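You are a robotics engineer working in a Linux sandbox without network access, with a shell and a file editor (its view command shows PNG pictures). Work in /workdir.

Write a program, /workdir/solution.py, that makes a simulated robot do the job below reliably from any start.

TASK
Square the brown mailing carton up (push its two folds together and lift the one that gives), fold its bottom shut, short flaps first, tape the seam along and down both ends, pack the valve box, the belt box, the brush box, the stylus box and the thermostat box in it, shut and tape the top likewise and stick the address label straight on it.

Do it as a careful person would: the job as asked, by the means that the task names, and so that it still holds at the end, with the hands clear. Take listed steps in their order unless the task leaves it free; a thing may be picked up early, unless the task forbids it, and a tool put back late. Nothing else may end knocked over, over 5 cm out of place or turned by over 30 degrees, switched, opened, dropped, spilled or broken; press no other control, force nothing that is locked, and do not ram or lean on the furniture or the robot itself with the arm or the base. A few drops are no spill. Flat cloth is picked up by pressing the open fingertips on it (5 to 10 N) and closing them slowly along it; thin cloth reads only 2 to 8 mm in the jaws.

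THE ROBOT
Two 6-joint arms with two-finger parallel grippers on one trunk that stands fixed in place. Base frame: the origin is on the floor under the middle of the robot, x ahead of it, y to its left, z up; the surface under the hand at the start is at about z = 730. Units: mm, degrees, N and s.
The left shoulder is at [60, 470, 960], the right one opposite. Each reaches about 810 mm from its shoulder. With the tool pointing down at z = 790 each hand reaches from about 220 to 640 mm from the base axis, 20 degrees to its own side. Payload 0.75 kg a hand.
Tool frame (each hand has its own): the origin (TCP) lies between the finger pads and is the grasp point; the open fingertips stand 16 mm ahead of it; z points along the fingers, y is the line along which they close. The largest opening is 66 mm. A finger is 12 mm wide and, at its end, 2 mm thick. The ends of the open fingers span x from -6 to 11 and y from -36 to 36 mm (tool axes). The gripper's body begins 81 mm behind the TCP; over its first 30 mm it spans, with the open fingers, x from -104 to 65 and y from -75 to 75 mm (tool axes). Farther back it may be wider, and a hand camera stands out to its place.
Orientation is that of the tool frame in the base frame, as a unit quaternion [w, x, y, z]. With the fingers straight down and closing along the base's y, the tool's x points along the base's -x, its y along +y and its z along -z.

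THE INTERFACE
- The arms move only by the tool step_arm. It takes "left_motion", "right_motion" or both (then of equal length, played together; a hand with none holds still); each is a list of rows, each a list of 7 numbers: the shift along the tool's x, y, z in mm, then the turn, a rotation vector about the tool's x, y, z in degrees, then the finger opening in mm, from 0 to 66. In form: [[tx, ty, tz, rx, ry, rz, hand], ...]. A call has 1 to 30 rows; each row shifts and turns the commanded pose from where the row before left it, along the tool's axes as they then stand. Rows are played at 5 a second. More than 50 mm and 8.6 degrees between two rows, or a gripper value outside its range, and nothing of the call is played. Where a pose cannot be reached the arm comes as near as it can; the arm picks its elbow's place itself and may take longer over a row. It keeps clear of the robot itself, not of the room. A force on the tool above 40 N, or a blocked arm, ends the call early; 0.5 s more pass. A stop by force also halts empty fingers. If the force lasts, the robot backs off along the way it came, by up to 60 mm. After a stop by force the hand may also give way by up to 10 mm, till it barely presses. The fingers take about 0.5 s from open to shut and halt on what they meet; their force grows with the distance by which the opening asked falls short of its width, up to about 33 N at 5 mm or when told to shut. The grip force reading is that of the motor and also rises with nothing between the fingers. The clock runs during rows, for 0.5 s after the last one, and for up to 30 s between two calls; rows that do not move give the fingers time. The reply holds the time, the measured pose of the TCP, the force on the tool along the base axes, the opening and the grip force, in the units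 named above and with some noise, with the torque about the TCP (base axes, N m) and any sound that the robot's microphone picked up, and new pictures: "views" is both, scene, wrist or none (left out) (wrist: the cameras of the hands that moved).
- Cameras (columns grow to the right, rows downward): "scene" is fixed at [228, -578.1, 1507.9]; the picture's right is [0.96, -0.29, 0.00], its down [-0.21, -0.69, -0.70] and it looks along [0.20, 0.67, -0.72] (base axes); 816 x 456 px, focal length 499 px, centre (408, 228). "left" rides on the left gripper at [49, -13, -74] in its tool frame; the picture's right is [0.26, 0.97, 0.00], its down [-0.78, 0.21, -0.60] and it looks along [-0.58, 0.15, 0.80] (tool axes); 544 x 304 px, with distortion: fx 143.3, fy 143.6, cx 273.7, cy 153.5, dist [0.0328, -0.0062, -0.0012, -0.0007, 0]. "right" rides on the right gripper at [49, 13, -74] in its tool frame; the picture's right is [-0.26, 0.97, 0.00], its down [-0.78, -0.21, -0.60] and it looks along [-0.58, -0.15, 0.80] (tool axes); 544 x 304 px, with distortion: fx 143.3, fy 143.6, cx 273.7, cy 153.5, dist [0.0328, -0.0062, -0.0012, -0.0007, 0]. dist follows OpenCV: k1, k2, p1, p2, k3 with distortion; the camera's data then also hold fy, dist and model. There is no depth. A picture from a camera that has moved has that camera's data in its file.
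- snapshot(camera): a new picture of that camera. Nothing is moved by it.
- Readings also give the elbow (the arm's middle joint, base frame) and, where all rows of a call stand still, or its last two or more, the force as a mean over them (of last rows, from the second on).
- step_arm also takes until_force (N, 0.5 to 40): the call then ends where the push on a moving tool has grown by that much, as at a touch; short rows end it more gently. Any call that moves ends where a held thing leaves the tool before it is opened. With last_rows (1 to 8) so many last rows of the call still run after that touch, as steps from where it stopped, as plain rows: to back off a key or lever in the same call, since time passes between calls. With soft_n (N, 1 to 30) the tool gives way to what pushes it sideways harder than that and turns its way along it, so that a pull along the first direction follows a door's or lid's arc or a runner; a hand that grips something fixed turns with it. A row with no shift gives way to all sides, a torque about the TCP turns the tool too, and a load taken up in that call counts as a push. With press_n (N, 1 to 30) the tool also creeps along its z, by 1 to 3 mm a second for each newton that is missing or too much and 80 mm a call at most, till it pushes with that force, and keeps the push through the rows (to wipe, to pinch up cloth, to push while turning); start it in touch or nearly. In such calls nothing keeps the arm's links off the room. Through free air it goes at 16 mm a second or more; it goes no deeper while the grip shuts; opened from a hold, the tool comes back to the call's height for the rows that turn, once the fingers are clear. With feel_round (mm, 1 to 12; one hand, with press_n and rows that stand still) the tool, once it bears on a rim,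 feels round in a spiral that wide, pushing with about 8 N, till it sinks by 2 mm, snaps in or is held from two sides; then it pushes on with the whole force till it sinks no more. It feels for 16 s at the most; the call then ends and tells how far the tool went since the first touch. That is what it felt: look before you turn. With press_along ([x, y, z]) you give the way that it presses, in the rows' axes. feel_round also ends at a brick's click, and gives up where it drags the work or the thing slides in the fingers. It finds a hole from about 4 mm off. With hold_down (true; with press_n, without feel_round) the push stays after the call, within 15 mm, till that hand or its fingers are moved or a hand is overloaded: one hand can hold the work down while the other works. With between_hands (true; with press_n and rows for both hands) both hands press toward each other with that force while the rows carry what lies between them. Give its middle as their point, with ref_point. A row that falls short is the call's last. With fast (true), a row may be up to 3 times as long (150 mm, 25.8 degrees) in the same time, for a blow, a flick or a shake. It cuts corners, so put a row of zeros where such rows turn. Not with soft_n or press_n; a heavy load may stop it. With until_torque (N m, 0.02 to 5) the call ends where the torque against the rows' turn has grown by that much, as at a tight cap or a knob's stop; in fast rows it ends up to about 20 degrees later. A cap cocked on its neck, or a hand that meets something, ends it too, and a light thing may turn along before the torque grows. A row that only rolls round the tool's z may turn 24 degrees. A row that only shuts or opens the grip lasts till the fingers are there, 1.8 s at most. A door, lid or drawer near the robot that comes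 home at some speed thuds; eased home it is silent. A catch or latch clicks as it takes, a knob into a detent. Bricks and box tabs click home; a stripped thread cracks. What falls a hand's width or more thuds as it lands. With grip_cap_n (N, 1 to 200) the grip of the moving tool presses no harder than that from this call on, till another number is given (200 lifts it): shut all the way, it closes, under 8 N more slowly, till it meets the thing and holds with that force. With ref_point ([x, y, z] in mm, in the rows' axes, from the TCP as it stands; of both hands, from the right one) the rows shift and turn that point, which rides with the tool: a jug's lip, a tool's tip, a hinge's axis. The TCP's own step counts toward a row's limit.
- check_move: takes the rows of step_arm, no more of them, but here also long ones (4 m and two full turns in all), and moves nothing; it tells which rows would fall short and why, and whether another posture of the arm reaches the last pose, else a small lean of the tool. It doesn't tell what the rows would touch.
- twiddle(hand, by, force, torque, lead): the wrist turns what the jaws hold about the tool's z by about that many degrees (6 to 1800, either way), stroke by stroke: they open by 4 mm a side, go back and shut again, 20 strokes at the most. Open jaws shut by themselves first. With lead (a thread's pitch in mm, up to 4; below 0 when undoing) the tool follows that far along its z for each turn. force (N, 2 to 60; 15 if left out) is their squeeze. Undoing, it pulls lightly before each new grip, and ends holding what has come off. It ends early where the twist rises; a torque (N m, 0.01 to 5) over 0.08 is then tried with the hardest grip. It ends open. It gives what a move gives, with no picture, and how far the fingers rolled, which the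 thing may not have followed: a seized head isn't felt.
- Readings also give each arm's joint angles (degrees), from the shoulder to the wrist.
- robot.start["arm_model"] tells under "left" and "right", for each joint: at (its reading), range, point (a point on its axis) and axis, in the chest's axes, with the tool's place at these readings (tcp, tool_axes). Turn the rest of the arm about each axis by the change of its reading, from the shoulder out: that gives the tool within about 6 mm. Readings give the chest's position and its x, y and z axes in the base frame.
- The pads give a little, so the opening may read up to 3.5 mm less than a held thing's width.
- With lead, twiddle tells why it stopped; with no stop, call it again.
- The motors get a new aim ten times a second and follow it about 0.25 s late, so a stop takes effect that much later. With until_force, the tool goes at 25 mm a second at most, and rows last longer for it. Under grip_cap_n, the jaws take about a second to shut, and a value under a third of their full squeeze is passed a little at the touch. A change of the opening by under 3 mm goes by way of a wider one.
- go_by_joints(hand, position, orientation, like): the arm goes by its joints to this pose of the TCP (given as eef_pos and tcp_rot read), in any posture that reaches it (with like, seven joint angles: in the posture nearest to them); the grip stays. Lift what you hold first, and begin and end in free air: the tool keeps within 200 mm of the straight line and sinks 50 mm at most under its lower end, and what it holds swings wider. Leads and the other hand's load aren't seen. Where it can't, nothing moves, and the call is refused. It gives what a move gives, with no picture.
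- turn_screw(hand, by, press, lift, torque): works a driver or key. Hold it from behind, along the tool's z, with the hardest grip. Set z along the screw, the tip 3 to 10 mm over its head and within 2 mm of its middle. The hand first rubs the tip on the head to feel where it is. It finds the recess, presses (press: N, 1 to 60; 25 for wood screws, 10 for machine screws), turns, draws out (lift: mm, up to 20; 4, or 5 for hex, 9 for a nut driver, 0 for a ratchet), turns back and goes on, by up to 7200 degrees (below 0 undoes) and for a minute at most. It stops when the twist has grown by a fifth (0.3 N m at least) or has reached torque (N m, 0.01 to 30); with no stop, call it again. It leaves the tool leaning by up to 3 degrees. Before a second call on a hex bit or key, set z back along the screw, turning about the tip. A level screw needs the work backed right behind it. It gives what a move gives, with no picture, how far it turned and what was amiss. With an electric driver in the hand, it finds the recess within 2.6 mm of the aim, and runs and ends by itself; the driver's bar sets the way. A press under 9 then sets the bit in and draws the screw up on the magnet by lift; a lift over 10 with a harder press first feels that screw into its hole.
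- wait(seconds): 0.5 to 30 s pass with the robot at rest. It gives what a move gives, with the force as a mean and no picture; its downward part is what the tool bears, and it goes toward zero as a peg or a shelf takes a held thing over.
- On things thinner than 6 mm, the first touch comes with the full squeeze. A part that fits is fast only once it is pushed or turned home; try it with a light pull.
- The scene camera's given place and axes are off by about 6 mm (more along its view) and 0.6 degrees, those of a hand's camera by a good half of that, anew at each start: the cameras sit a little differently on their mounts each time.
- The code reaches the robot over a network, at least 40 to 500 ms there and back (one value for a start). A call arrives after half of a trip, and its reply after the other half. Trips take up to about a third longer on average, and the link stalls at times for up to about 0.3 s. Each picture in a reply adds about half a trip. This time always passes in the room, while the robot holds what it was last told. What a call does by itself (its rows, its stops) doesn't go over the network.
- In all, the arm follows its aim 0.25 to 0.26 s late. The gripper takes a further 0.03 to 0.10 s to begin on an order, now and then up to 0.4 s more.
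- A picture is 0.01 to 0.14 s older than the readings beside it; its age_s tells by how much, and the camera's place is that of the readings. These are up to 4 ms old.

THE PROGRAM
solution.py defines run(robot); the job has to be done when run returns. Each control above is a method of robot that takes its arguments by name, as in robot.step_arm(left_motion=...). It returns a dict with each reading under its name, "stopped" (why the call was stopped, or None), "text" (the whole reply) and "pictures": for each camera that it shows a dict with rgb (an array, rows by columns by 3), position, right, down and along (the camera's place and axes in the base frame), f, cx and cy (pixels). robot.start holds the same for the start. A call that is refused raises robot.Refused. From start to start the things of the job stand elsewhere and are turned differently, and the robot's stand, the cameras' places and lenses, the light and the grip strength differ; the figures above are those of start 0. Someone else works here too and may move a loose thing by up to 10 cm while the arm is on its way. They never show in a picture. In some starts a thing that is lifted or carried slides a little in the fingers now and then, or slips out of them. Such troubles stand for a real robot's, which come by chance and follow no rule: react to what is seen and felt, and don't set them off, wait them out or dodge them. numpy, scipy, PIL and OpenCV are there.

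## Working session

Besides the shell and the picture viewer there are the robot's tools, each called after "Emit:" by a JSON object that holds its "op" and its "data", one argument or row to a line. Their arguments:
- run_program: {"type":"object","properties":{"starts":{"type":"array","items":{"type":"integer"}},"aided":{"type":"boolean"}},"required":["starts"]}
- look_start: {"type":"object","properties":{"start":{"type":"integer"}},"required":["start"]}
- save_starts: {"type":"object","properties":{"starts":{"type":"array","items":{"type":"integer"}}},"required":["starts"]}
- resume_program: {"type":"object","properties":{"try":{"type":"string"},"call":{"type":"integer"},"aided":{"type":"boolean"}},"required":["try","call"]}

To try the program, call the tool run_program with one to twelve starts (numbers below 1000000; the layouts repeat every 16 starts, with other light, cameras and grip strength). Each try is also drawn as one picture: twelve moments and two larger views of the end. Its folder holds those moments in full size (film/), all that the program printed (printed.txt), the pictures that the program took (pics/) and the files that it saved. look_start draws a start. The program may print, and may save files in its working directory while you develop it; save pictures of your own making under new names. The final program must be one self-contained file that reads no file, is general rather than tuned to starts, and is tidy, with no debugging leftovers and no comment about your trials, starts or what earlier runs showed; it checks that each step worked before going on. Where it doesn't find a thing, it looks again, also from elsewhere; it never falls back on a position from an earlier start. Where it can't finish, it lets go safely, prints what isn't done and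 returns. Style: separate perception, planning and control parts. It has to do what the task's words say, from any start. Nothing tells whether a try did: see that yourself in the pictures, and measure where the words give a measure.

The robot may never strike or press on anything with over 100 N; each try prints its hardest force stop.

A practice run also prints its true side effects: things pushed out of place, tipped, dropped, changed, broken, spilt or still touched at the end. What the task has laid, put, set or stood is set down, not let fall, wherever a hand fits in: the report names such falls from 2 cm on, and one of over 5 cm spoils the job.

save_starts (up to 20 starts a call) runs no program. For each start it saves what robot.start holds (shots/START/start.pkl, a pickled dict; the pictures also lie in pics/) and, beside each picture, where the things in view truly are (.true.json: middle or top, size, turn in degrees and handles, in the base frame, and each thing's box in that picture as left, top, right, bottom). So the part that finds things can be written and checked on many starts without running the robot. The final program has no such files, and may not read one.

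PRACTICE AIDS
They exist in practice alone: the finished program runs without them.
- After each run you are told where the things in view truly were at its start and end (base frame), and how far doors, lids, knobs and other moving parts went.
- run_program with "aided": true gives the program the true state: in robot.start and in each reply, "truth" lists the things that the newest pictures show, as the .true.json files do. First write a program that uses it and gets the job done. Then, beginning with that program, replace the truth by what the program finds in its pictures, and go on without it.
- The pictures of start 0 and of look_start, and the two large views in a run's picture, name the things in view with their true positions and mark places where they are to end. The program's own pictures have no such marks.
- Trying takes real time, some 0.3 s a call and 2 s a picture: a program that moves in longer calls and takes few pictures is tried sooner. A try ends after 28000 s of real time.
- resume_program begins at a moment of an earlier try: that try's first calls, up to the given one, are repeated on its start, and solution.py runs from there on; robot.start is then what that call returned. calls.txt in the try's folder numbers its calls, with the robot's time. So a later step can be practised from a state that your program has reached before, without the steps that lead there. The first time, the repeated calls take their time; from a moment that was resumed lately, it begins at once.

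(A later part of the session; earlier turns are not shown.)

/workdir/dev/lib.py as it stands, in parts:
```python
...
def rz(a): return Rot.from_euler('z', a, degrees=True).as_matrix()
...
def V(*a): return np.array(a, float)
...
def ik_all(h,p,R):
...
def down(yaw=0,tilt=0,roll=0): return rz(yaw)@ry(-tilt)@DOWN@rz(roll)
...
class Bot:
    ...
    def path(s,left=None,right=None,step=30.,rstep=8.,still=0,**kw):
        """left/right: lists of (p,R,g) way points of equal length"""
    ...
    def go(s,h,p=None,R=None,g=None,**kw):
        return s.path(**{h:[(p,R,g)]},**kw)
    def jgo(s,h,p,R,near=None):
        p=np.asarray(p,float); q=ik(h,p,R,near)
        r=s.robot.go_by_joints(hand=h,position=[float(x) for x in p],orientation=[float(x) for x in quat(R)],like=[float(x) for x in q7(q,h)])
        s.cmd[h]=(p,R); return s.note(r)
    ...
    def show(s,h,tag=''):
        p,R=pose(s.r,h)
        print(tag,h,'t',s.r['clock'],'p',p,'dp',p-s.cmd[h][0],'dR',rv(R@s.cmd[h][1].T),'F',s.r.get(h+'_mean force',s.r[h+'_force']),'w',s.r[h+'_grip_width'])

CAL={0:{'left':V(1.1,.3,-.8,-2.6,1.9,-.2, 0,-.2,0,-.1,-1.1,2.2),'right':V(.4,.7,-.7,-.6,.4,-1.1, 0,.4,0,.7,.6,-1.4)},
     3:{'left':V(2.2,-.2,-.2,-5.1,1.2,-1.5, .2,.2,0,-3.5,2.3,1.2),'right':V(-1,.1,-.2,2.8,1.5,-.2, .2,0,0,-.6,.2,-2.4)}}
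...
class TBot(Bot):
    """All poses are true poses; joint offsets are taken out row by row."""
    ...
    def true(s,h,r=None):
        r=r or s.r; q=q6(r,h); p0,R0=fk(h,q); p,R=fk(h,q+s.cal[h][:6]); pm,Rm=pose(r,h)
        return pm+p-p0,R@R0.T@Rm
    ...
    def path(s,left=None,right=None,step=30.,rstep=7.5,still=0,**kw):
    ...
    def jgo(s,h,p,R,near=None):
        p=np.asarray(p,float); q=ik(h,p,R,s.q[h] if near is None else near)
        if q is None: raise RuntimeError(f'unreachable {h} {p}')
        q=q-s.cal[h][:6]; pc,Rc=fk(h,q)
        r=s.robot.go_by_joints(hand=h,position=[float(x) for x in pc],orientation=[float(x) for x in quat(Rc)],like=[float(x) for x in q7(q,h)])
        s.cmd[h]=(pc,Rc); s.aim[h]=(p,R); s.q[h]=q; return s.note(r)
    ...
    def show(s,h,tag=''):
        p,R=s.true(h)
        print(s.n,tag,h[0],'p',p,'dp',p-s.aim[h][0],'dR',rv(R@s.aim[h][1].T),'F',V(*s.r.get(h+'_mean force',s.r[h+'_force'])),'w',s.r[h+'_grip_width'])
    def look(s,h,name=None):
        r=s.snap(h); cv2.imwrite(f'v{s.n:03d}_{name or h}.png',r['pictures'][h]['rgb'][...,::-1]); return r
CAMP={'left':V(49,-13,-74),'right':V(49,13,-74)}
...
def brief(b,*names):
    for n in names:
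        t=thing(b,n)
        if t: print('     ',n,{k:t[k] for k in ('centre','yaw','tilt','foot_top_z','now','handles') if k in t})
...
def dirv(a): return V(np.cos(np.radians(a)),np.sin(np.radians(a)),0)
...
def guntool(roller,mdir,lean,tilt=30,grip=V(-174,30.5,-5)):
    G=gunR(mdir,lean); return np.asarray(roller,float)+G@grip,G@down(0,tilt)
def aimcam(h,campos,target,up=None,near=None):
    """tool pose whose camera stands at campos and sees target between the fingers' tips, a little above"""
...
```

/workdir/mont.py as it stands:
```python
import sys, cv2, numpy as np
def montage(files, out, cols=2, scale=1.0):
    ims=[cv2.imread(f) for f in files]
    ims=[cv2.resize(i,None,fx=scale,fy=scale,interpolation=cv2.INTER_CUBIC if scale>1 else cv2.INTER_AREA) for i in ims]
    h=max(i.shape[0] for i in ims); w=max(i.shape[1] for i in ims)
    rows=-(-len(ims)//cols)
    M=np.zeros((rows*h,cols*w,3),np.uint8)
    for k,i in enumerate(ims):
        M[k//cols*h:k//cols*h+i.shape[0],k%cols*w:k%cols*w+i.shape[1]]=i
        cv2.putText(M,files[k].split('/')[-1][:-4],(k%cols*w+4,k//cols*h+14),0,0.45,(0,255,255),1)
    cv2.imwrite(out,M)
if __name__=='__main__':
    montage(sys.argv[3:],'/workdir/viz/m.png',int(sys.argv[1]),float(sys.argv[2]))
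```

Emit:
{"op": "run_program", "data": {
  "starts": [0],
  "aided": true
}}

```text
start 0: the program ran to its end; ended at 34 s after 23 calls; force stops 0; side effects: order gun is still touched; picture: runs/008_start0/film.png
truly, at the start (base frame, mm): brown mailing carton middle [394.0, 5.0, 732.0], turned -94.0 degrees; valve box middle [498.0, 416.0, 758.0], turned -32.0 degrees; brown mailing carton inside top [350.0, 8.0, 813.0], turned -94.0 degrees; belt box middle [445.0, 312.0, 751.0], turned -32.0 degrees; brush box middle [391.0, 477.0, 753.0], turned -32.0 degrees; stylus box middle [358.0, 361.0, 750.0], turned -32.0 degrees; thermostat box middle [294.0, 418.0, 755.0], turned -32.0 degrees; address label middle [545.0, -254.0, 805.0], turned -104.0 degrees; brown mailing carton left bottom flap middle [309.0, 41.0, 738.0], turned to 0.0 degrees (shut 90.0, open 0.0); brown mailing carton front bottom flap middle [303.0, 11.0, 732.0], turned to 0.0 degrees (shut 90.0, open 0.0); brown mailing carton left wall middle [396.0, 35.0, 738.0], turned to 2.0 degrees (shut 90.0, open 0.0); brown mailing carton back bottom flap middle [292.0, -149.0, 741.0], turned to 0.0 degrees (shut 90.0, open 0.0); brown mailing carton back wall middle [383.0, -155.0, 741.0], turned to 178.0 degrees (shut 90.0, open 0.0); brown mailing carton right bottom flap middle [294.0, -179.0, 735.0], turned to -0.0 degrees (shut 90.0, open 0.0); brown mailing carton left top flap middle [483.0, 29.0, 738.0], turned to 0.0 degrees (shut 90.0, open 0.0); order board middle [397.0, 401.0, 734.0], turned -122.0 degrees
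truly, at the end (base frame, mm): brown mailing carton middle [394.0, 5.0, 732.0], turned -94.0 degrees; valve box middle [498.0, 416.0, 758.0], turned -32.0 degrees; brown mailing carton inside top [350.0, 8.0, 813.0], turned -94.0 degrees; belt box middle [445.0, 312.0, 751.0], turned -32.0 degrees; brush box middle [391.0, 477.0, 753.0], turned -32.0 degrees; stylus box middle [358.0, 361.0, 750.0], turned -32.0 degrees; thermostat box middle [294.0, 418.0, 755.0], turned -32.0 degrees; address label middle [545.0, -254.0, 805.0], turned -104.0 degrees; red tape gun middle [414.0, -28.0, 1028.0], turned -121.0 degrees; brown mailing carton left wall middle [396.0, 35.0, 738.0], turned to 2.0 degrees (shut 90.0, open 0.0); brown mailing carton left top flap middle [483.0, 29.0, 738.0], turned to 0.0 degrees (shut 90.0, open 0.0); brown mailing carton front top flap middle [485.0, -1.0, 732.0], turned to 0.0 degrees (shut 90.0, open 0.0); brown mailing carton left bottom flap middle [309.0, 41.0, 738.0], turned to 0.0 degrees (shut 90.0, open 0.0); brown mailing carton front bottom flap middle [303.0, 11.0, 732.0], turned to 0.0 degrees (shut 90.0, open 0.0); brown mailing carton back wall middle [383.0, -155.0, 741.0], turned to 178.0 degrees (shut 90.0, open 0.0); brown mailing carton back top flap middle [475.0, -161.0, 741.0], turned to 0.0 degrees (shut 90.0, open 0.0)
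truly, parts that move: brown mailing carton left bottom flap turns from 90 (shut) to 0 (open) degrees: 0 at the start, 0 to 0 on the way, 0 at the end; brown mailing carton front bottom flap turns from 90 (shut) to 0 (open) degrees: 0 at the start, 0 to 0 on the way, 0 at the end; brown mailing carton left wall turns from 90 (shut) to 0 (open) degrees: 2 at the start, 2 to 2 on the way, 2 at the end; brown mailing carton back bottom flap turns from 90 (shut) to 0 (open) degrees: 0 at the start, 0 to 0 on the way, 0 at the end; brown mailing carton back wall turns from 90 (shut) to 0 (open) degrees: 178 at the start, 178 to 178 on the way, 178 at the end; brown mailing carton right bottom flap turns from 90 (shut) to 0 (open) degrees: -0 at the start, -0 to -0 on the way, -0 at the end; brown mailing carton left top flap turns from 90 (shut) to 0 (open) degrees: 0 at the start, 0 to 0 on the way, 0 at the end; brown mailing carton right wall turns from 90 (shut) to 0 (open) degrees: 2 at the start, 2 to 2 on the way, 2 at the end
8 at gun r p [ 401.3 -439.9  751.7] dp [-6.5  6.4 -6.8] dR [1.1 1.3 0. ] F [-2.1  0.5 -3.4] w 45.1
15  r p [ 413.3   -6.2 1054.7] dp [ -2.9   1.9 -39.2] dR [-3.2  2.6 -0.5] F [-0.1  1.4 -8.4] w 21.9
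      gun {'centre': [412.0, -27.0, 1023.0], 'yaw': -122.0, 'tilt': 87, 'foot_top_z': [866.0, 1180.0], 'handles': [[409.0, -6.0, 1116.0]]}
[383.9  86.8 909.5] [-31.9  27.6 119.4  62.1 -60.9  15.4]
[363.5  81.7 917.6] [-52.3  16.  131.3  -1.1 -39.3 -17.3]
[427.1  89.4 913.2] [-24.8  45.9  75.9 106.3 -86.5   4. ]
```

```bash
cd /workdir; python3 mont.py 2 1 $(ls -d runs/* | tail -1)/v*.png
```

```text
(no output)
```

View /workdir/viz/m.png

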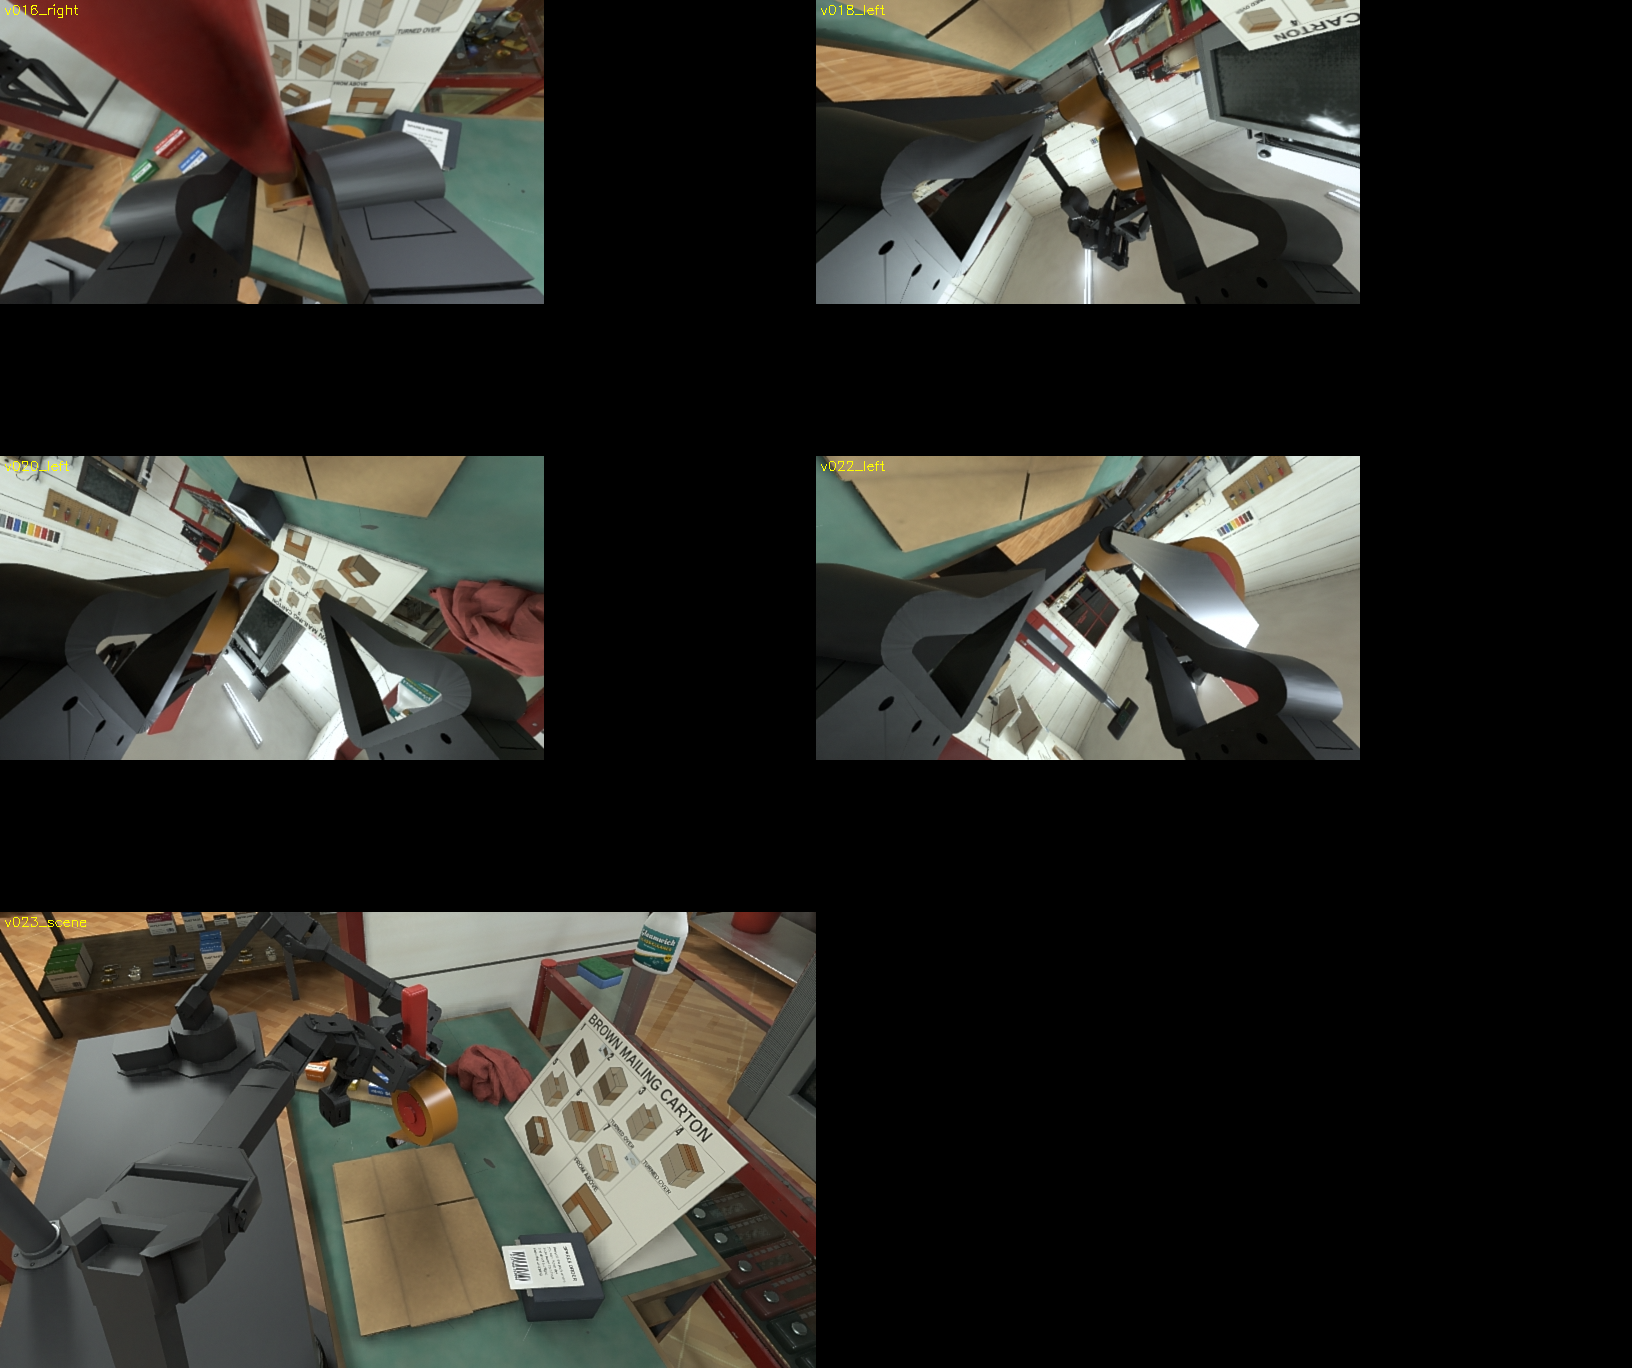

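```bash
cd /workdir; ls . dev runs; cat runs/008_start0/calls.txt | tail -12
```

```text
.:
dev
mont.py
pics
runs
shots
solution.py
start0
viz

dev:
__pycache__
cal_005_start0.pkl
cal_005_start3.pkl
edgefit.py
lib.py
t_box.py
t_cal.py
t_cal2.py
t_geo.py
t_r.py
t_table.py

runs:
002_start5
003_start0
004_start0
004_start3
005_start0
005_start3
006_start0
007_start0
008_start0
12 21.2 s go_by_joints
13 22.3 s step_arm
14 23.1 s step_arm
15 24.0 s step_arm
16 24.2 s snapshot
17 28.1 s go_by_joints
18 28.2 s snapshot
19 30.4 s go_by_joints
20 30.7 s snapshot
21 33.8 s go_by_joints
22 34.0 s snapshot
23 34.2 s snapshot
```

```bash
cd /workdir; cat > solution.py <<'EOF'
import sys; sys.path.insert(0,'/workdir/dev')
from lib import *
@runner
def run(robot,box):
    b=TBot(robot,CAL[0],('008_start0',16)); box.append(b)
    h='right'; md=110; m=dirv(md); w=np.cross(Z,m)
    def roller():
        p,R=b.true(h); G=R@down(0,30).T; return p-G@V(-174,30.5,-5)
    def to(RO,lean,**kw):
        p,R=guntool(RO,md,lean); b.go(h,p+off,R,**kw)
    off=b.aim[h][0]-b.true(h)[0]
    R0=V(430,-150,754)
    to(R0+[0,0,30],10,still=1); print(roller()); off=off+R0+[0,0,30]-roller()
    to(R0+[0,0,30],10,still=1); print(roller()); b.show(h)
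    p,R,q=aimcam('left',V(330,60,850),V(410,-90,750)); print(p,q); b.jgo('left',p,R,q); b.look('left')
    for dz in (10,0,-10,-20,-30):
        to(R0+[0,0,dz],10,step=5,still=2); b.show(h,str(roller()))
    b.look('left')
    for s in (20,40,60,80,100):
        to(R0+[0,0,-30]+m*s,10,step=5,still=2); b.show(h,str(roller()))
    b.look('left'); b.look('scene'); brief(b,'gun','carton')
    to(R0+[0,0,40]+m*100,10,step=5,still=2); b.show(h,str(roller())); b.look('left'); b.look('scene'); brief(b,'gun','carton')
    print([t['name'] for t in b.r['truth']])
EOF
```

```text
(no output)
```

Emit:
{"op": "resume_program", "data": {
  "try": "008_start0",
  "call": 16,
  "aided": true
}}

```text
start 0: the program crashed; ended at 27 s after 3 calls; force stops 0; side effects: order gun is still touched; picture: runs/009_start0/film.png
truly, at the start (base frame, mm): brown mailing carton middle [394.0, 5.0, 732.0], turned -94.0 degrees; valve box middle [498.0, 416.0, 758.0], turned -32.0 degrees; brown mailing carton inside top [350.0, 8.0, 813.0], turned -94.0 degrees; belt box middle [445.0, 312.0, 751.0], turned -32.0 degrees; brush box middle [391.0, 477.0, 753.0], turned -32.0 degrees; stylus box middle [358.0, 361.0, 750.0], turned -32.0 degrees; thermostat box middle [294.0, 418.0, 755.0], turned -32.0 degrees; address label middle [545.0, -254.0, 805.0], turned -104.0 degrees; brown mailing carton left bottom flap middle [309.0, 41.0, 738.0], turned to 0.0 degrees (shut 90.0, open 0.0); brown mailing carton front bottom flap middle [303.0, 11.0, 732.0], turned to 0.0 degrees (shut 90.0, open 0.0); brown mailing carton left wall middle [396.0, 35.0, 738.0], turned to 2.0 degrees (shut 90.0, open 0.0); brown mailing carton back bottom flap middle [292.0, -149.0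, 741.0], turned to 0.0 degrees (shut 90.0, open 0.0); brown mailing carton back wall middle [383.0, -155.0, 741.0], turned to 178.0 degrees (shut 90.0, open 0.0); brown mailing carton right bottom flap middle [294.0, -179.0, 735.0], turned to -0.0 degrees (shut 90.0, open 0.0); brown mailing carton left top flap middle [483.0, 29.0, 738.0], turned to 0.0 degrees (shut 90.0, open 0.0); order board middle [397.0, 401.0, 734.0], turned -122.0 degrees
truly, at the end (base frame, mm): brown mailing carton middle [394.0, 5.0, 732.0], turned -94.0 degrees; valve box middle [498.0, 416.0, 758.0], turned -32.0 degrees; belt box middle [445.0, 312.0, 751.0], turned -32.0 degrees; brush box middle [391.0, 477.0, 753.0], turned -32.0 degrees; stylus box middle [358.0, 361.0, 750.0], turned -32.0 degrees; thermostat box middle [294.0, 418.0, 755.0], turned -32.0 degrees; address label middle [545.0, -254.0, 805.0], turned -104.0 degrees; red tape gun middle [441.0, -171.0, 941.0], turned -74.0 degrees; brown mailing carton back top flap middle [475.0, -161.0, 741.0], turned to 0.0 degrees (shut 90.0, open 0.0); brown mailing carton back wall middle [383.0, -155.0, 741.0], turned to 178.0 degrees (shut 90.0, open 0.0); brown mailing carton right top flap middle [469.0, -191.0, 735.0], turned to -0.0 degrees (shut 90.0, open 0.0); brown mailing carton right wall middle [381.0, -185.0, 735.0], turned to 2.0 degrees (shut 90.0, open 0.0); label feeder middle [570.0, -261.0, 767.0], turned -104.0 degrees; brown mailing carton back bottom flap middle [292.0, -149.0, 741.0], turned to 0.0 degrees (shut 90.0, open 0.0); brown mailing carton right bottom flap middle [294.0, -179.0, 735.0], turned to -0.0 degrees (shut 90.0, open 0.0); order board middle [397.0, 401.0, 734.0], turned -122.0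 degrees
truly, parts that move: brown mailing carton left bottom flap turns from 90 (shut) to 0 (open) degrees: 0 at the start, 0 to 0 on the way, 0 at the end; brown mailing carton front bottom flap turns from 90 (shut) to 0 (open) degrees: 0 at the start, 0 to 0 on the way, 0 at the end; brown mailing carton left wall turns from 90 (shut) to 0 (open) degrees: 2 at the start, 2 to 2 on the way, 2 at the end; brown mailing carton back bottom flap turns from 90 (shut) to 0 (open) degrees: 0 at the start, 0 to 0 on the way, 0 at the end; brown mailing carton back wall turns from 90 (shut) to 0 (open) degrees: 178 at the start, 178 to 178 on the way, 178 at the end; brown mailing carton right bottom flap turns from 90 (shut) to 0 (open) degrees: -0 at the start, -0 to -0 on the way, -0 at the end; brown mailing carton left top flap turns from 90 (shut) to 0 (open) degrees: 0 at the start, 0 to 0 on the way, 0 at the end; brown mailing carton right wall turns from 90 (shut) to 0 (open) degrees: 2 at the start, 2 to 2 on the way, 2 at the end
[ 425.3 -156.5  801. ]
[ 430.2 -150.   793.8]
18  r p [ 439.5 -145.4  970.3] dp [ -3.2  -1.4 -11.1] dR [-0.9  1.5 -0.1] F [-2.  -0.3 -1.1] w 22.0
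[333.  -15.3 801.3] [-66.3  39.6 111.2 -27.5 -36.3 139.5]
Traceback (most recent call last):
  File "/workdir/dev/lib.py", line 213, in run
    try: f(robot,box)
         ~^^^^^^^^^^^
  File "solution.py", line 15, in run
    p,R,q=aimcam('left',V(330,60,850),V(410,-90,750)); print(p,q); b.jgo('left',p,R,q); b.look('left')
                                                                   ~~~~~^^^^^^^^^^^^^^
  File "/workdir/dev/lib.py", line 196, in jgo
    r=s.robot.go_by_joints(hand=h,position=[float(x) for x in pc],orientation=[float(x) for x in quat(Rc)],like=[float(x) for x in q7(q,h)])
Refused: it found no way there; nothing moved
```

```bash
cd /workdir; cat > last.sh <<'EOF'
#!/bin/bash
# last.sh cols scale [glob]: montage of the newest run's own pictures
d=$(ls -d /workdir/runs/* | tail -1); python3 /workdir/mont.py $1 $2 $d/${3:-v*.png}; echo $d
EOF
chmod +x last.sh; ./last.sh 2 1.3 'v*left.png'
```

```text
/workdir/runs/009_start0[ WARN:0@0.008] global loadsave.cpp:275 findDecoder imread_('/workdir/runs/009_start0/v*left.png'): can't open/read file: check file path/integrity
Traceback (most recent call last):
  File "/workdir/mont.py", line 13, in <module>
    montage(sys.argv[3:],'/workdir/viz/m.png',int(sys.argv[1]),float(sys.argv[2]))
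    ~~~~~~~^^^^^^^^^^^^^^^^^^^^^^^^^^^^^^^^^^^^^^^^^^^^^^^^^^^^^^^^^^^^^^^^^^^^^^^
  File "/workdir/mont.py", line 4, in montage
    ims=[cv2.resize(i,None,fx=scale,fy=scale,interpolation=cv2.INTER_CUBIC if scale>1 else cv2.INTER_AREA) for i in ims]
         ~~~~~~~~~~^^^^^^^^^^^^^^^^^^^^^^^^^^^^^^^^^^^^^^^^^^^^^^^^^^^^^^^^^^^^^^^^^^^^^^^^^^^^^^^^^^^^^^^
cv2.error: OpenCV(4.12.0) /io/opencv/modules/imgproc/src/resize.cpp:4208: error: (-215:Assertion failed) !ssize.empty() in function 'resize'
```

View /workdir/viz/m.png

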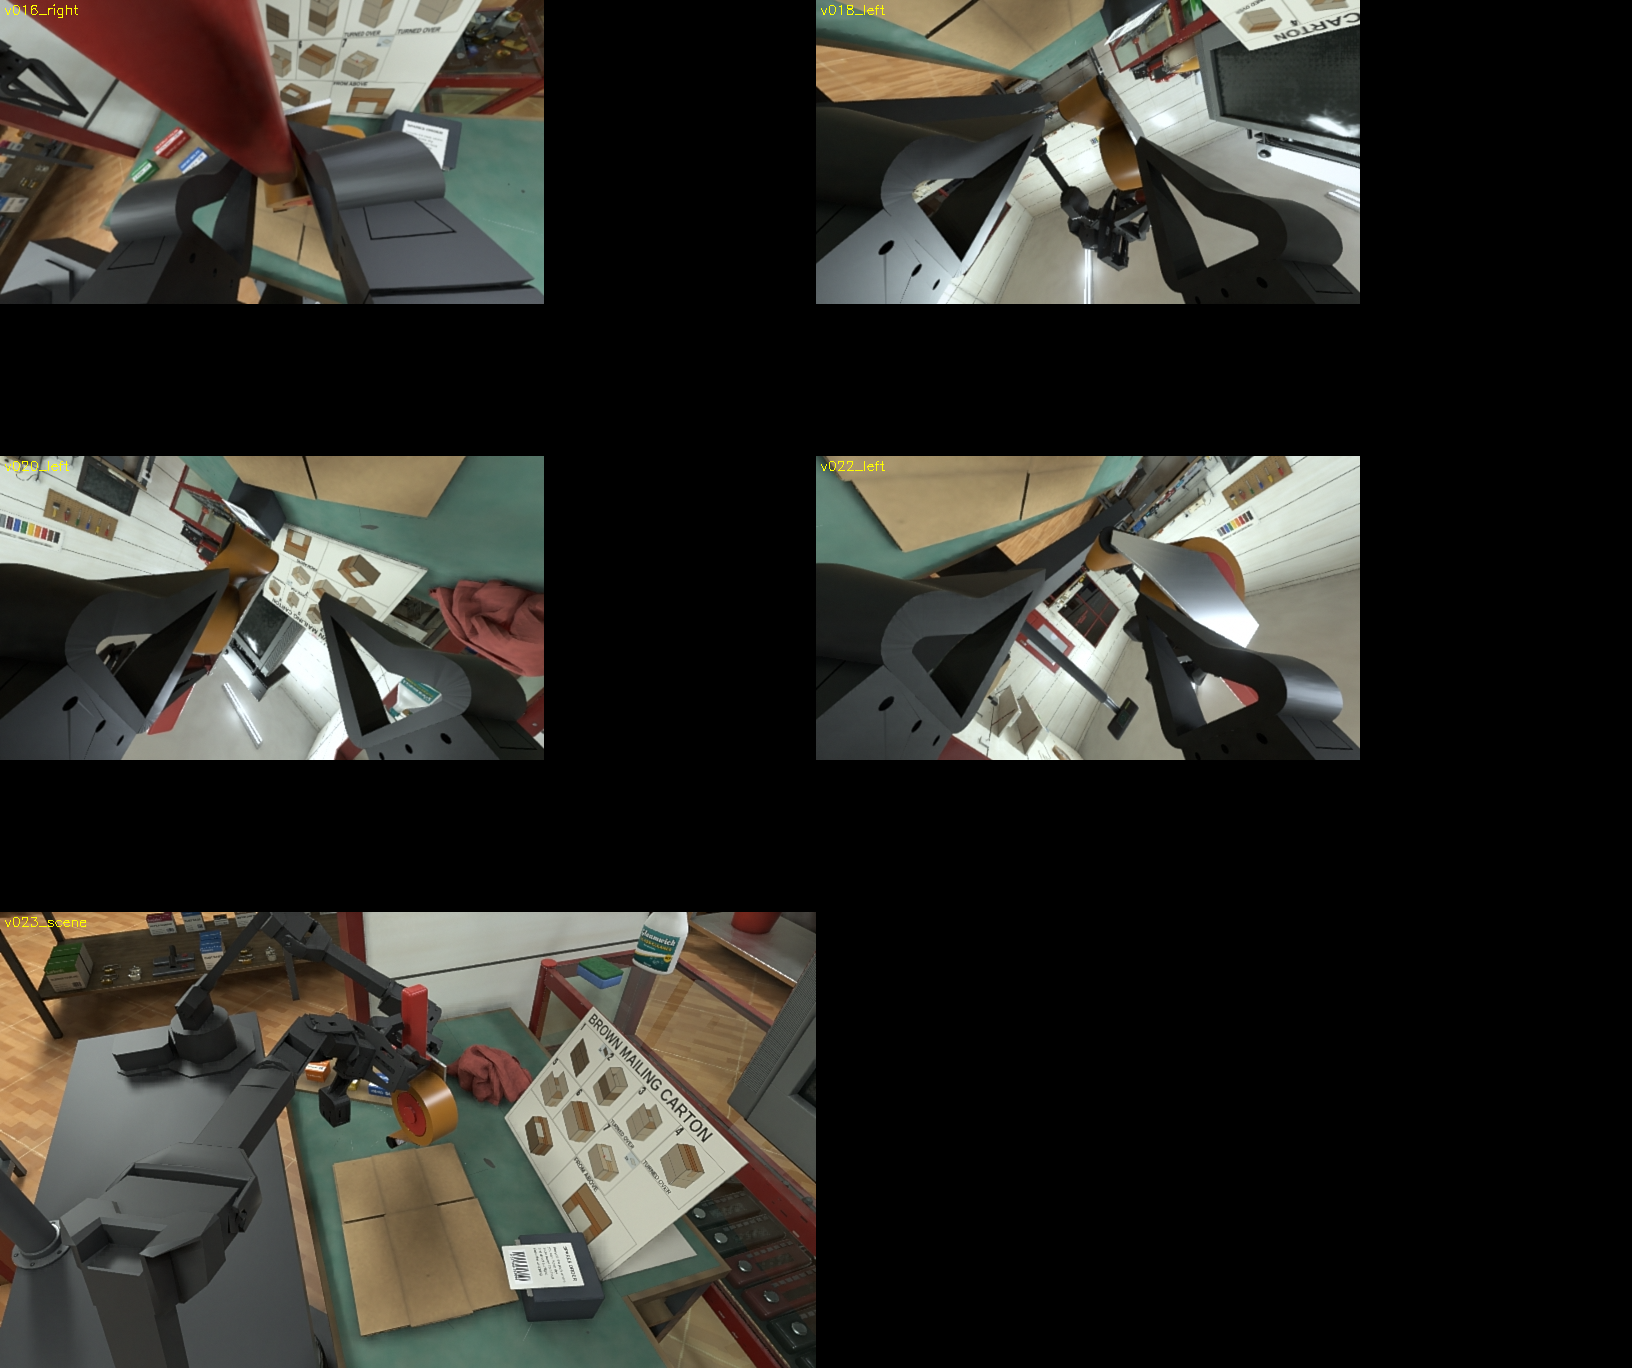

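```bash
cd /workdir; sed -i 's|^d=|rm -f /workdir/viz/m.png; d=|; s|\*.png}; echo|*.png} 2>/dev/null; echo|' last.sh; python3 - <<'EOF'
s=open('solution.py').read()
s=s.replace("p,R,q=aimcam('left',V(330,60,850),V(410,-90,750)); print(p,q); b.jgo('left',p,R,q); b.look('left')",
"b.go('left',[320,80,850],down(-55,35)); b.go('left',[330,30,742],step=15); b.look('left')")
open('solution.py','w').write(s)
EOF
```

```text
(no output)
```

Emit:
{"op": "resume_program", "data": {
  "try": "008_start0",
  "call": 16,
  "aided": true
}}

```text
start 0: the program ran to its end; ended at 56 s after 21 calls; force stops 1, the hardest at 40 N; side effects: order left bottom is still touched; order gun is still touched; picture: runs/010_start0/film.png
truly, at the start (base frame, mm): brown mailing carton middle [394.0, 5.0, 732.0], turned -94.0 degrees; valve box middle [498.0, 416.0, 758.0], turned -32.0 degrees; brown mailing carton inside top [350.0, 8.0, 813.0], turned -94.0 degrees; belt box middle [445.0, 312.0, 751.0], turned -32.0 degrees; brush box middle [391.0, 477.0, 753.0], turned -32.0 degrees; stylus box middle [358.0, 361.0, 750.0], turned -32.0 degrees; thermostat box middle [294.0, 418.0, 755.0], turned -32.0 degrees; address label middle [545.0, -254.0, 805.0], turned -104.0 degrees; brown mailing carton left bottom flap middle [309.0, 41.0, 738.0], turned to 0.0 degrees (shut 90.0, open 0.0); brown mailing carton front bottom flap middle [303.0, 11.0, 732.0], turned to 0.0 degrees (shut 90.0, open 0.0); brown mailing carton left wall middle [396.0, 35.0, 738.0], turned to 2.0 degrees (shut 90.0, open 0.0); brown mailing carton back bottom flap middle [292.0, -149.0, 741.0], turned to 0.0 degrees (shut 90.0, open 0.0); brown mailing carton back wall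 middle [383.0, -155.0, 741.0], turned to 178.0 degrees (shut 90.0, open 0.0); brown mailing carton right bottom flap middle [294.0, -179.0, 735.0], turned to -0.0 degrees (shut 90.0, open 0.0); brown mailing carton left top flap middle [483.0, 29.0, 738.0], turned to 0.0 degrees (shut 90.0, open 0.0); order board middle [397.0, 401.0, 734.0], turned -122.0 degrees
truly, at the end (base frame, mm): brown mailing carton middle [399.0, -5.0, 732.0], turned -94.0 degrees; valve box middle [498.0, 416.0, 758.0], turned -32.0 degrees; brown mailing carton inside top [355.0, -2.0, 813.0], turned -94.0 degrees; belt box middle [445.0, 312.0, 751.0], turned -32.0 degrees; brush box middle [391.0, 477.0, 753.0], turned -32.0 degrees; stylus box middle [358.0, 361.0, 750.0], turned -32.0 degrees; thermostat box middle [294.0, 418.0, 755.0], turned -32.0 degrees; address label middle [545.0, -254.0, 805.0], turned -104.0 degrees; brown mailing carton left bottom flap middle [314.0, 31.0, 738.0], turned to 0.3 degrees (shut 90.0, open 0.0); brown mailing carton front bottom flap middle [308.0, 1.0, 732.0], turned to 0.0 degrees (shut 90.0, open 0.0); red tape gun middle [404.0, -82.0, 929.0], turned -97.0 degrees; brown mailing carton left wall middle [401.0, 25.0, 738.0], turned to 2.0 degrees (shut 90.0, open 0.0); brown mailing carton left top flap middle [488.0, 20.0, 738.0], turned to 0.0 degrees (shut 90.0, open 0.0); brown mailing carton front top flap middle [490.0, -11.0, 732.0], turned to 0.1 degrees (shut 90.0, open 0.0); brown mailing carton back bottom flap middle [298.0, -158.0, 741.0], turned to 0.0 degrees (shut 90.0, open 0.0); brown mailing carton back wall middle [389.0, -164.0, 741.0], turned to 178.0 degrees (shut 90.0, open 0.0)
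truly, parts that move: brown mailing carton left bottom flap turns from 90 (shut) to 0 (open) degrees: 0 at the start, 0 to 0.4 on the way, 0.3 at the end; brown mailing carton front bottom flap turns from 90 (shut) to 0 (open) degrees: 0 at the start, 0 to 0 on the way, 0 at the end; brown mailing carton left wall turns from 90 (shut) to 0 (open) degrees: 2 at the start, 2 to 2 on the way, 2 at the end; brown mailing carton back bottom flap turns from 90 (shut) to 0 (open) degrees: 0 at the start, 0 to 0 on the way, 0 at the end; brown mailing carton back wall turns from 90 (shut) to 0 (open) degrees: 178 at the start, 178 to 178 on the way, 178 at the end; brown mailing carton right bottom flap turns from 90 (shut) to 0 (open) degrees: -0 at the start, -0 to -0 on the way, -0 at the end; brown mailing carton left top flap turns from 90 (shut) to 0 (open) degrees: 0 at the start, 0 to 0 on the way, 0 at the end; brown mailing carton front top flap turns from 90 (shut) to 0 (open) degrees: 0 at the start, 0 to 0.1 on the way, 0.1 at the end
5.  -156.5  801.2]
[ 430.1 -149.7  793.8]
18  r p [ 439.7 -145.   970.2] dp [ -3.4  -1.  -10.9] dR [-0.9  1.6 -0. ] F [-1.7  0.  -1.1] w 22.0
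  stopped: stopped in row 8 (left hand): the force on the tool passed its limit at 40 N (the readings are from after the stop); the commanded pose is now the measured one
22 [ 428.3 -149.2  774.1] r p [ 439.1 -145.1  950.5] dp [ -3.9  -1.1 -10.7] dR [-0.7  2.  -0.3] F [ 0.1  0.3 -0.4] w 22.0
23 [ 428.6 -148.3  764.7] r p [ 439.1 -144.9  941. ] dp [ -3.9  -0.9 -10.1] dR [-0.5  1.9 -0.3] F [ 0.8  0.8 -0.4] w 22.0
24 [ 428.4 -147.6  755.9] r p [ 438.6 -144.8  932.3] dp [-4.4 -0.8 -8.8] dR [-0.3  1.8  0.1] F [0.8 1.2 1.4] w 22.0
25 [ 434.8 -143.9  755.2] r p [ 441.  -142.6  931.9] dp [-2.   1.4  0.7] dR [0.2 0.5 0.3] F [0.  0.9 7.9] w 22.0
26 [ 440.9 -141.7  754.4] r p [ 443.6 -141.3  931.1] dp [0.6 2.7 9.9] dR [ 0.5 -0.6  0.3] F [-0.3 -0.5 13.2] w 22.0
28 [ 439.  -130.2  754.4] r p [ 440.8 -129.6  931.1] dp [ 4.6 -4.4  9.9] dR [ 0.4 -0.9 -0.6] F [-0.6 -5.3 12.3] w 22.0
29 [ 432.5 -111.6  754.4] r p [ 434.4 -111.2  931.1] dp [ 5.  -4.8 10. ] dR [ 0.5 -0.9 -0.6] F [-0.8 -5.9 13. ] w 22.0
30 [426.  -92.2 754.3] r p [428.3 -91.6 931. ] dp [ 5.8 -4.   9.9] dR [ 0.4 -0.8 -0.5] F [-1.3 -5.7 12.8] w 22.0
31 [418.9 -73.3 754.8] r p [420.7 -73.  931.5] dp [ 5.1 -4.2 10.3] dR [ 0.5 -0.9 -0.6] F [-0.8 -5.6 11.8] w 22.0
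32 [410.2 -52.4 754.4] r p [413.  -52.6 931.1] dp [ 4.2 -2.6  9.9] dR [ 0.7 -0.6 -0.4] F [-1.2 -5.4 12.2] w 22.0
      gun {'centre': [415.0, -77.0, 903.0], 'yaw': -77.0, 'tilt': 89, 'foot_top_z': [740.0, 1065.0], 'handles': [[405.0, -46.0, 992.0]]}
      carton {'centre': [399.0, -5.0, 732.0], 'yaw': -94.0, 'tilt': 0, 'foot_top_z': [730.0, 733.0]}
35 [390.4 -65.5 780. ] r p [404.8 -55.3 955.8] dp [ -4.   -5.3 -35.3] dR [-2.8  3.1 -0.8] F [ 0.2 -0.6 -9.5] w 22.0
      gun {'centre': [404.0, -82.0, 929.0], 'yaw': -97.0, 'tilt': 84, 'foot_top_z': [764.0, 1094.0], 'handles': [[401.0, -45.0, 1016.0]]}
      carton {'centre': [399.0, -5.0, 732.0], 'yaw': -94.0, 'tilt': 0, 'foot_top_z': [730.0, 734.0]}
['brown mailing carton', 'valve box', 'brown mailing carton inside', 'belt box', 'brush box', 'stylus box', 'thermostat box', 'address label', 'brown mailing carton left bottom flap', 'brown mailing carton front bottom flap', 'red tape gun', 'brown mailing carton left wall', 'brown mailing carton left top flap', 'brown mailing carton front top flap', 'brown mailing carton back bottom flap', 'brown mailing carton back wall']
```

```bash
cd /workdir; ./last.sh 2 1.3 'v*left.png'
```

```text
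/workdir/runs/010_start0
```

View /workdir/viz/m.png

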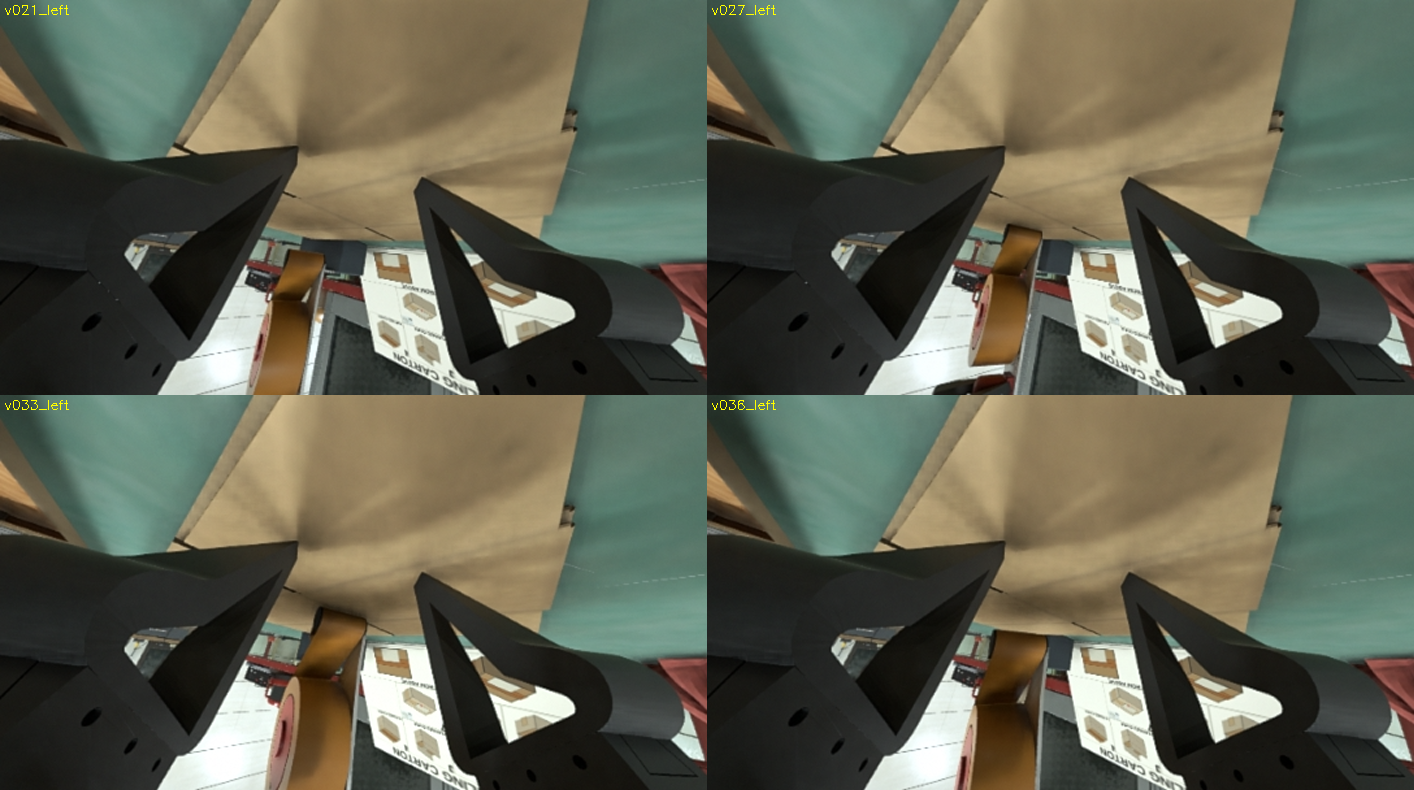

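```bash
cd /workdir; python3 -c "
import cv2,glob,numpy as np
f=sorted(glob.glob('runs/010_start0/v*scene.png'))
cv2.imwrite('viz/m.png',np.hstack([cv2.resize(cv2.imread(x)[170:400,330:530],None,fx=3,fy=3,interpolation=cv2.INTER_CUBIC) for x in f]))
print(cv2.imread('runs/010_start0/film/11_56s.png').shape if glob.glob('runs/010_start0/film/11_56s.png') else glob.glob('runs/010_start0/film/*'), cv2.imread('runs/010_start0/film.png').shape)
"
```

```text
(400, 640, 3) (1000, 1280, 3)
```

View /workdir/viz/m.png

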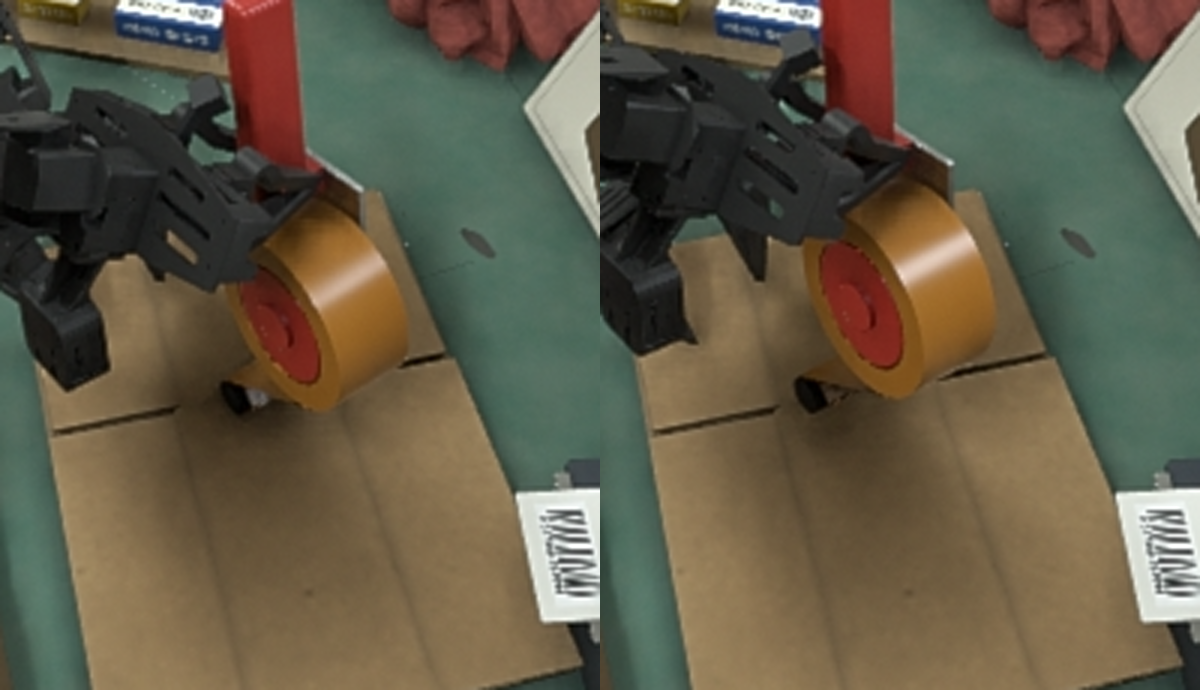

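View /workdir/runs/010_start0/film.png

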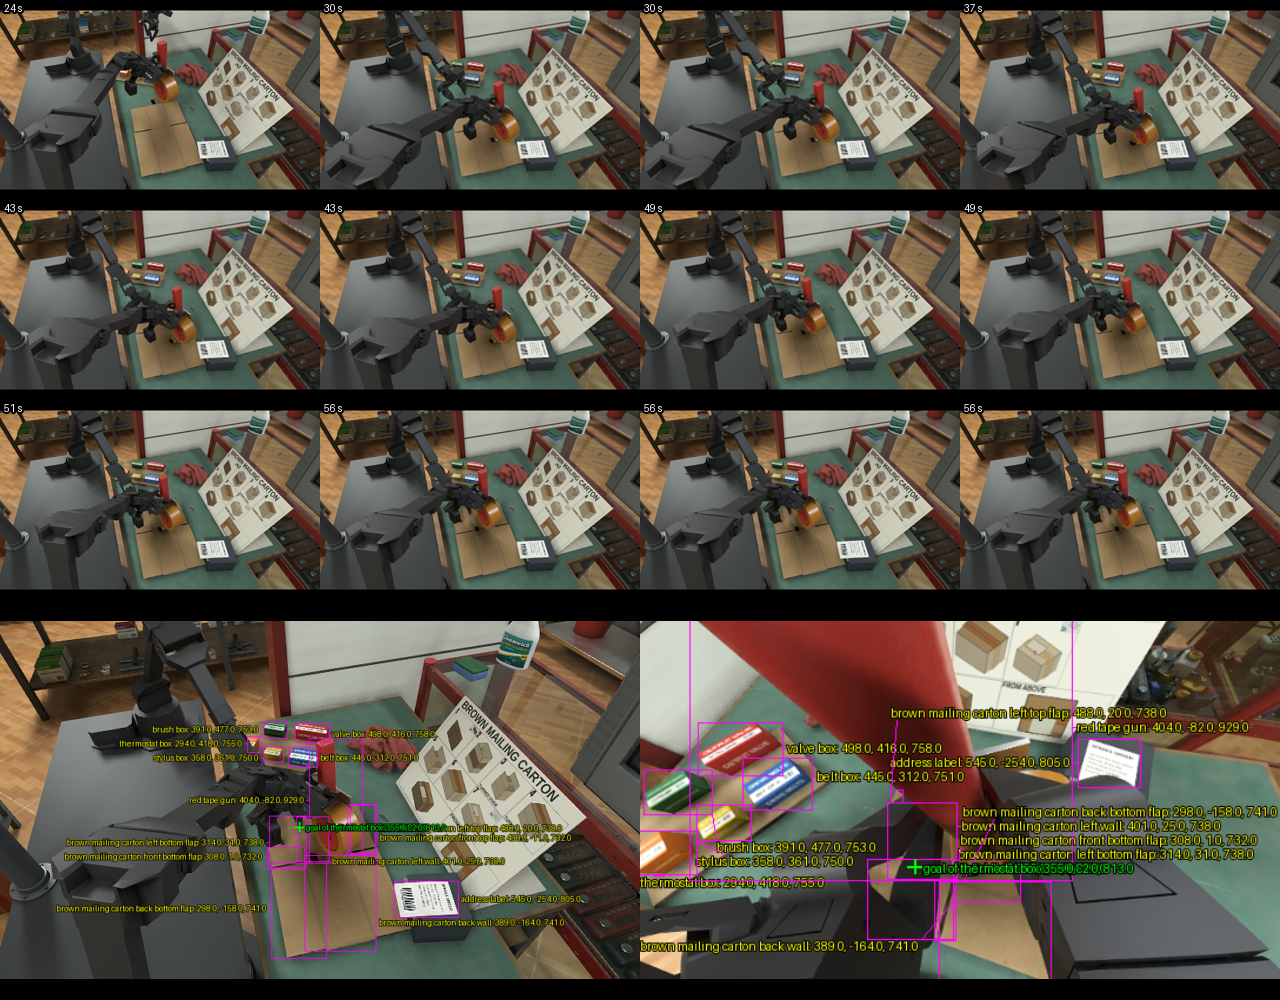

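```bash
cd /workdir; cat > solution.py <<'EOF'
import sys; sys.path.insert(0,'/workdir/dev')
from lib import *
@runner
def run(robot,box):
    b=TBot(robot,CAL[0]); box.append(b)
    h='right'; G=rz(-14); gc=V(439,-430,0)
    b.go(h,[400,-400,950],down(-14,0))
    for yaw,tilt,cp in ((-14,-10,(135,-30,890)),(166,0,(132,-25,886)),(-104,50,(125,60,830)),(-60,55,(75,55,860))):
        cp=gc+G@V(*cp); R=down(yaw,tilt); p=cp-R@CAMP[h]
        print(p,ik_all(h,p,R))
        if yaw==166: R=down(130,0); p=cp-R@CAMP[h]
        try:
            b.go(h,b.aim[h][0]*[1,1,0]+[0,0,900]); b.jgo(h,p*[1,1,0]+[0,0,900],R); b.go(h,p,step=15,still=2); b.look(h); b.show(h)
        except Exception as e: print(e)
EOF
python3 - <<'EOF'
import sys; sys.path.insert(0,'/workdir/dev')
from lib import *
h='right'; G=rz(-14); gc=V(439,-430,0)
for yaw,tilt,cp in ((-14,-10,(135,-30,890)),(130,0,(132,-25,886)),(-104,50,(125,60,830)),(-60,55,(75,55,860))):
    cp=gc+G@V(*cp); R=down(yaw,tilt); p=cp-R@CAMP[h]; print(p,G.T@(p-gc),ik_all(h,p,R))
EOF
```

```text
[ 593.9 -512.9  808.6] [170.4 -43.  808.6] [array([-5.2, 55. , 50. ,  1.5, 84.9,  8.6])]
[ 539.5 -440.3  812. ] [100.   14.3 812. ] [array([   3.5,   35.8,   85.5,    0. ,   58.6, -126.5])]
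[ 540.9 -484.4  820. ] [112.  -28.2 820. ] [array([ 14.5,  52.2,  67.3, -42.3,  90.1, 130.1]), array([ 14.5,  52.2,  67.3, 137.7, -90.1, -49.9])]
[ 558.2 -478.1  857.7] [127.3 -17.9 857.7] [array([ 17.8,  33.8,  98.9, -69.2,  58.9, 123. ]), array([ 17.8,  33.8,  98.9, 110.8, -58.9, -57. ])]
```

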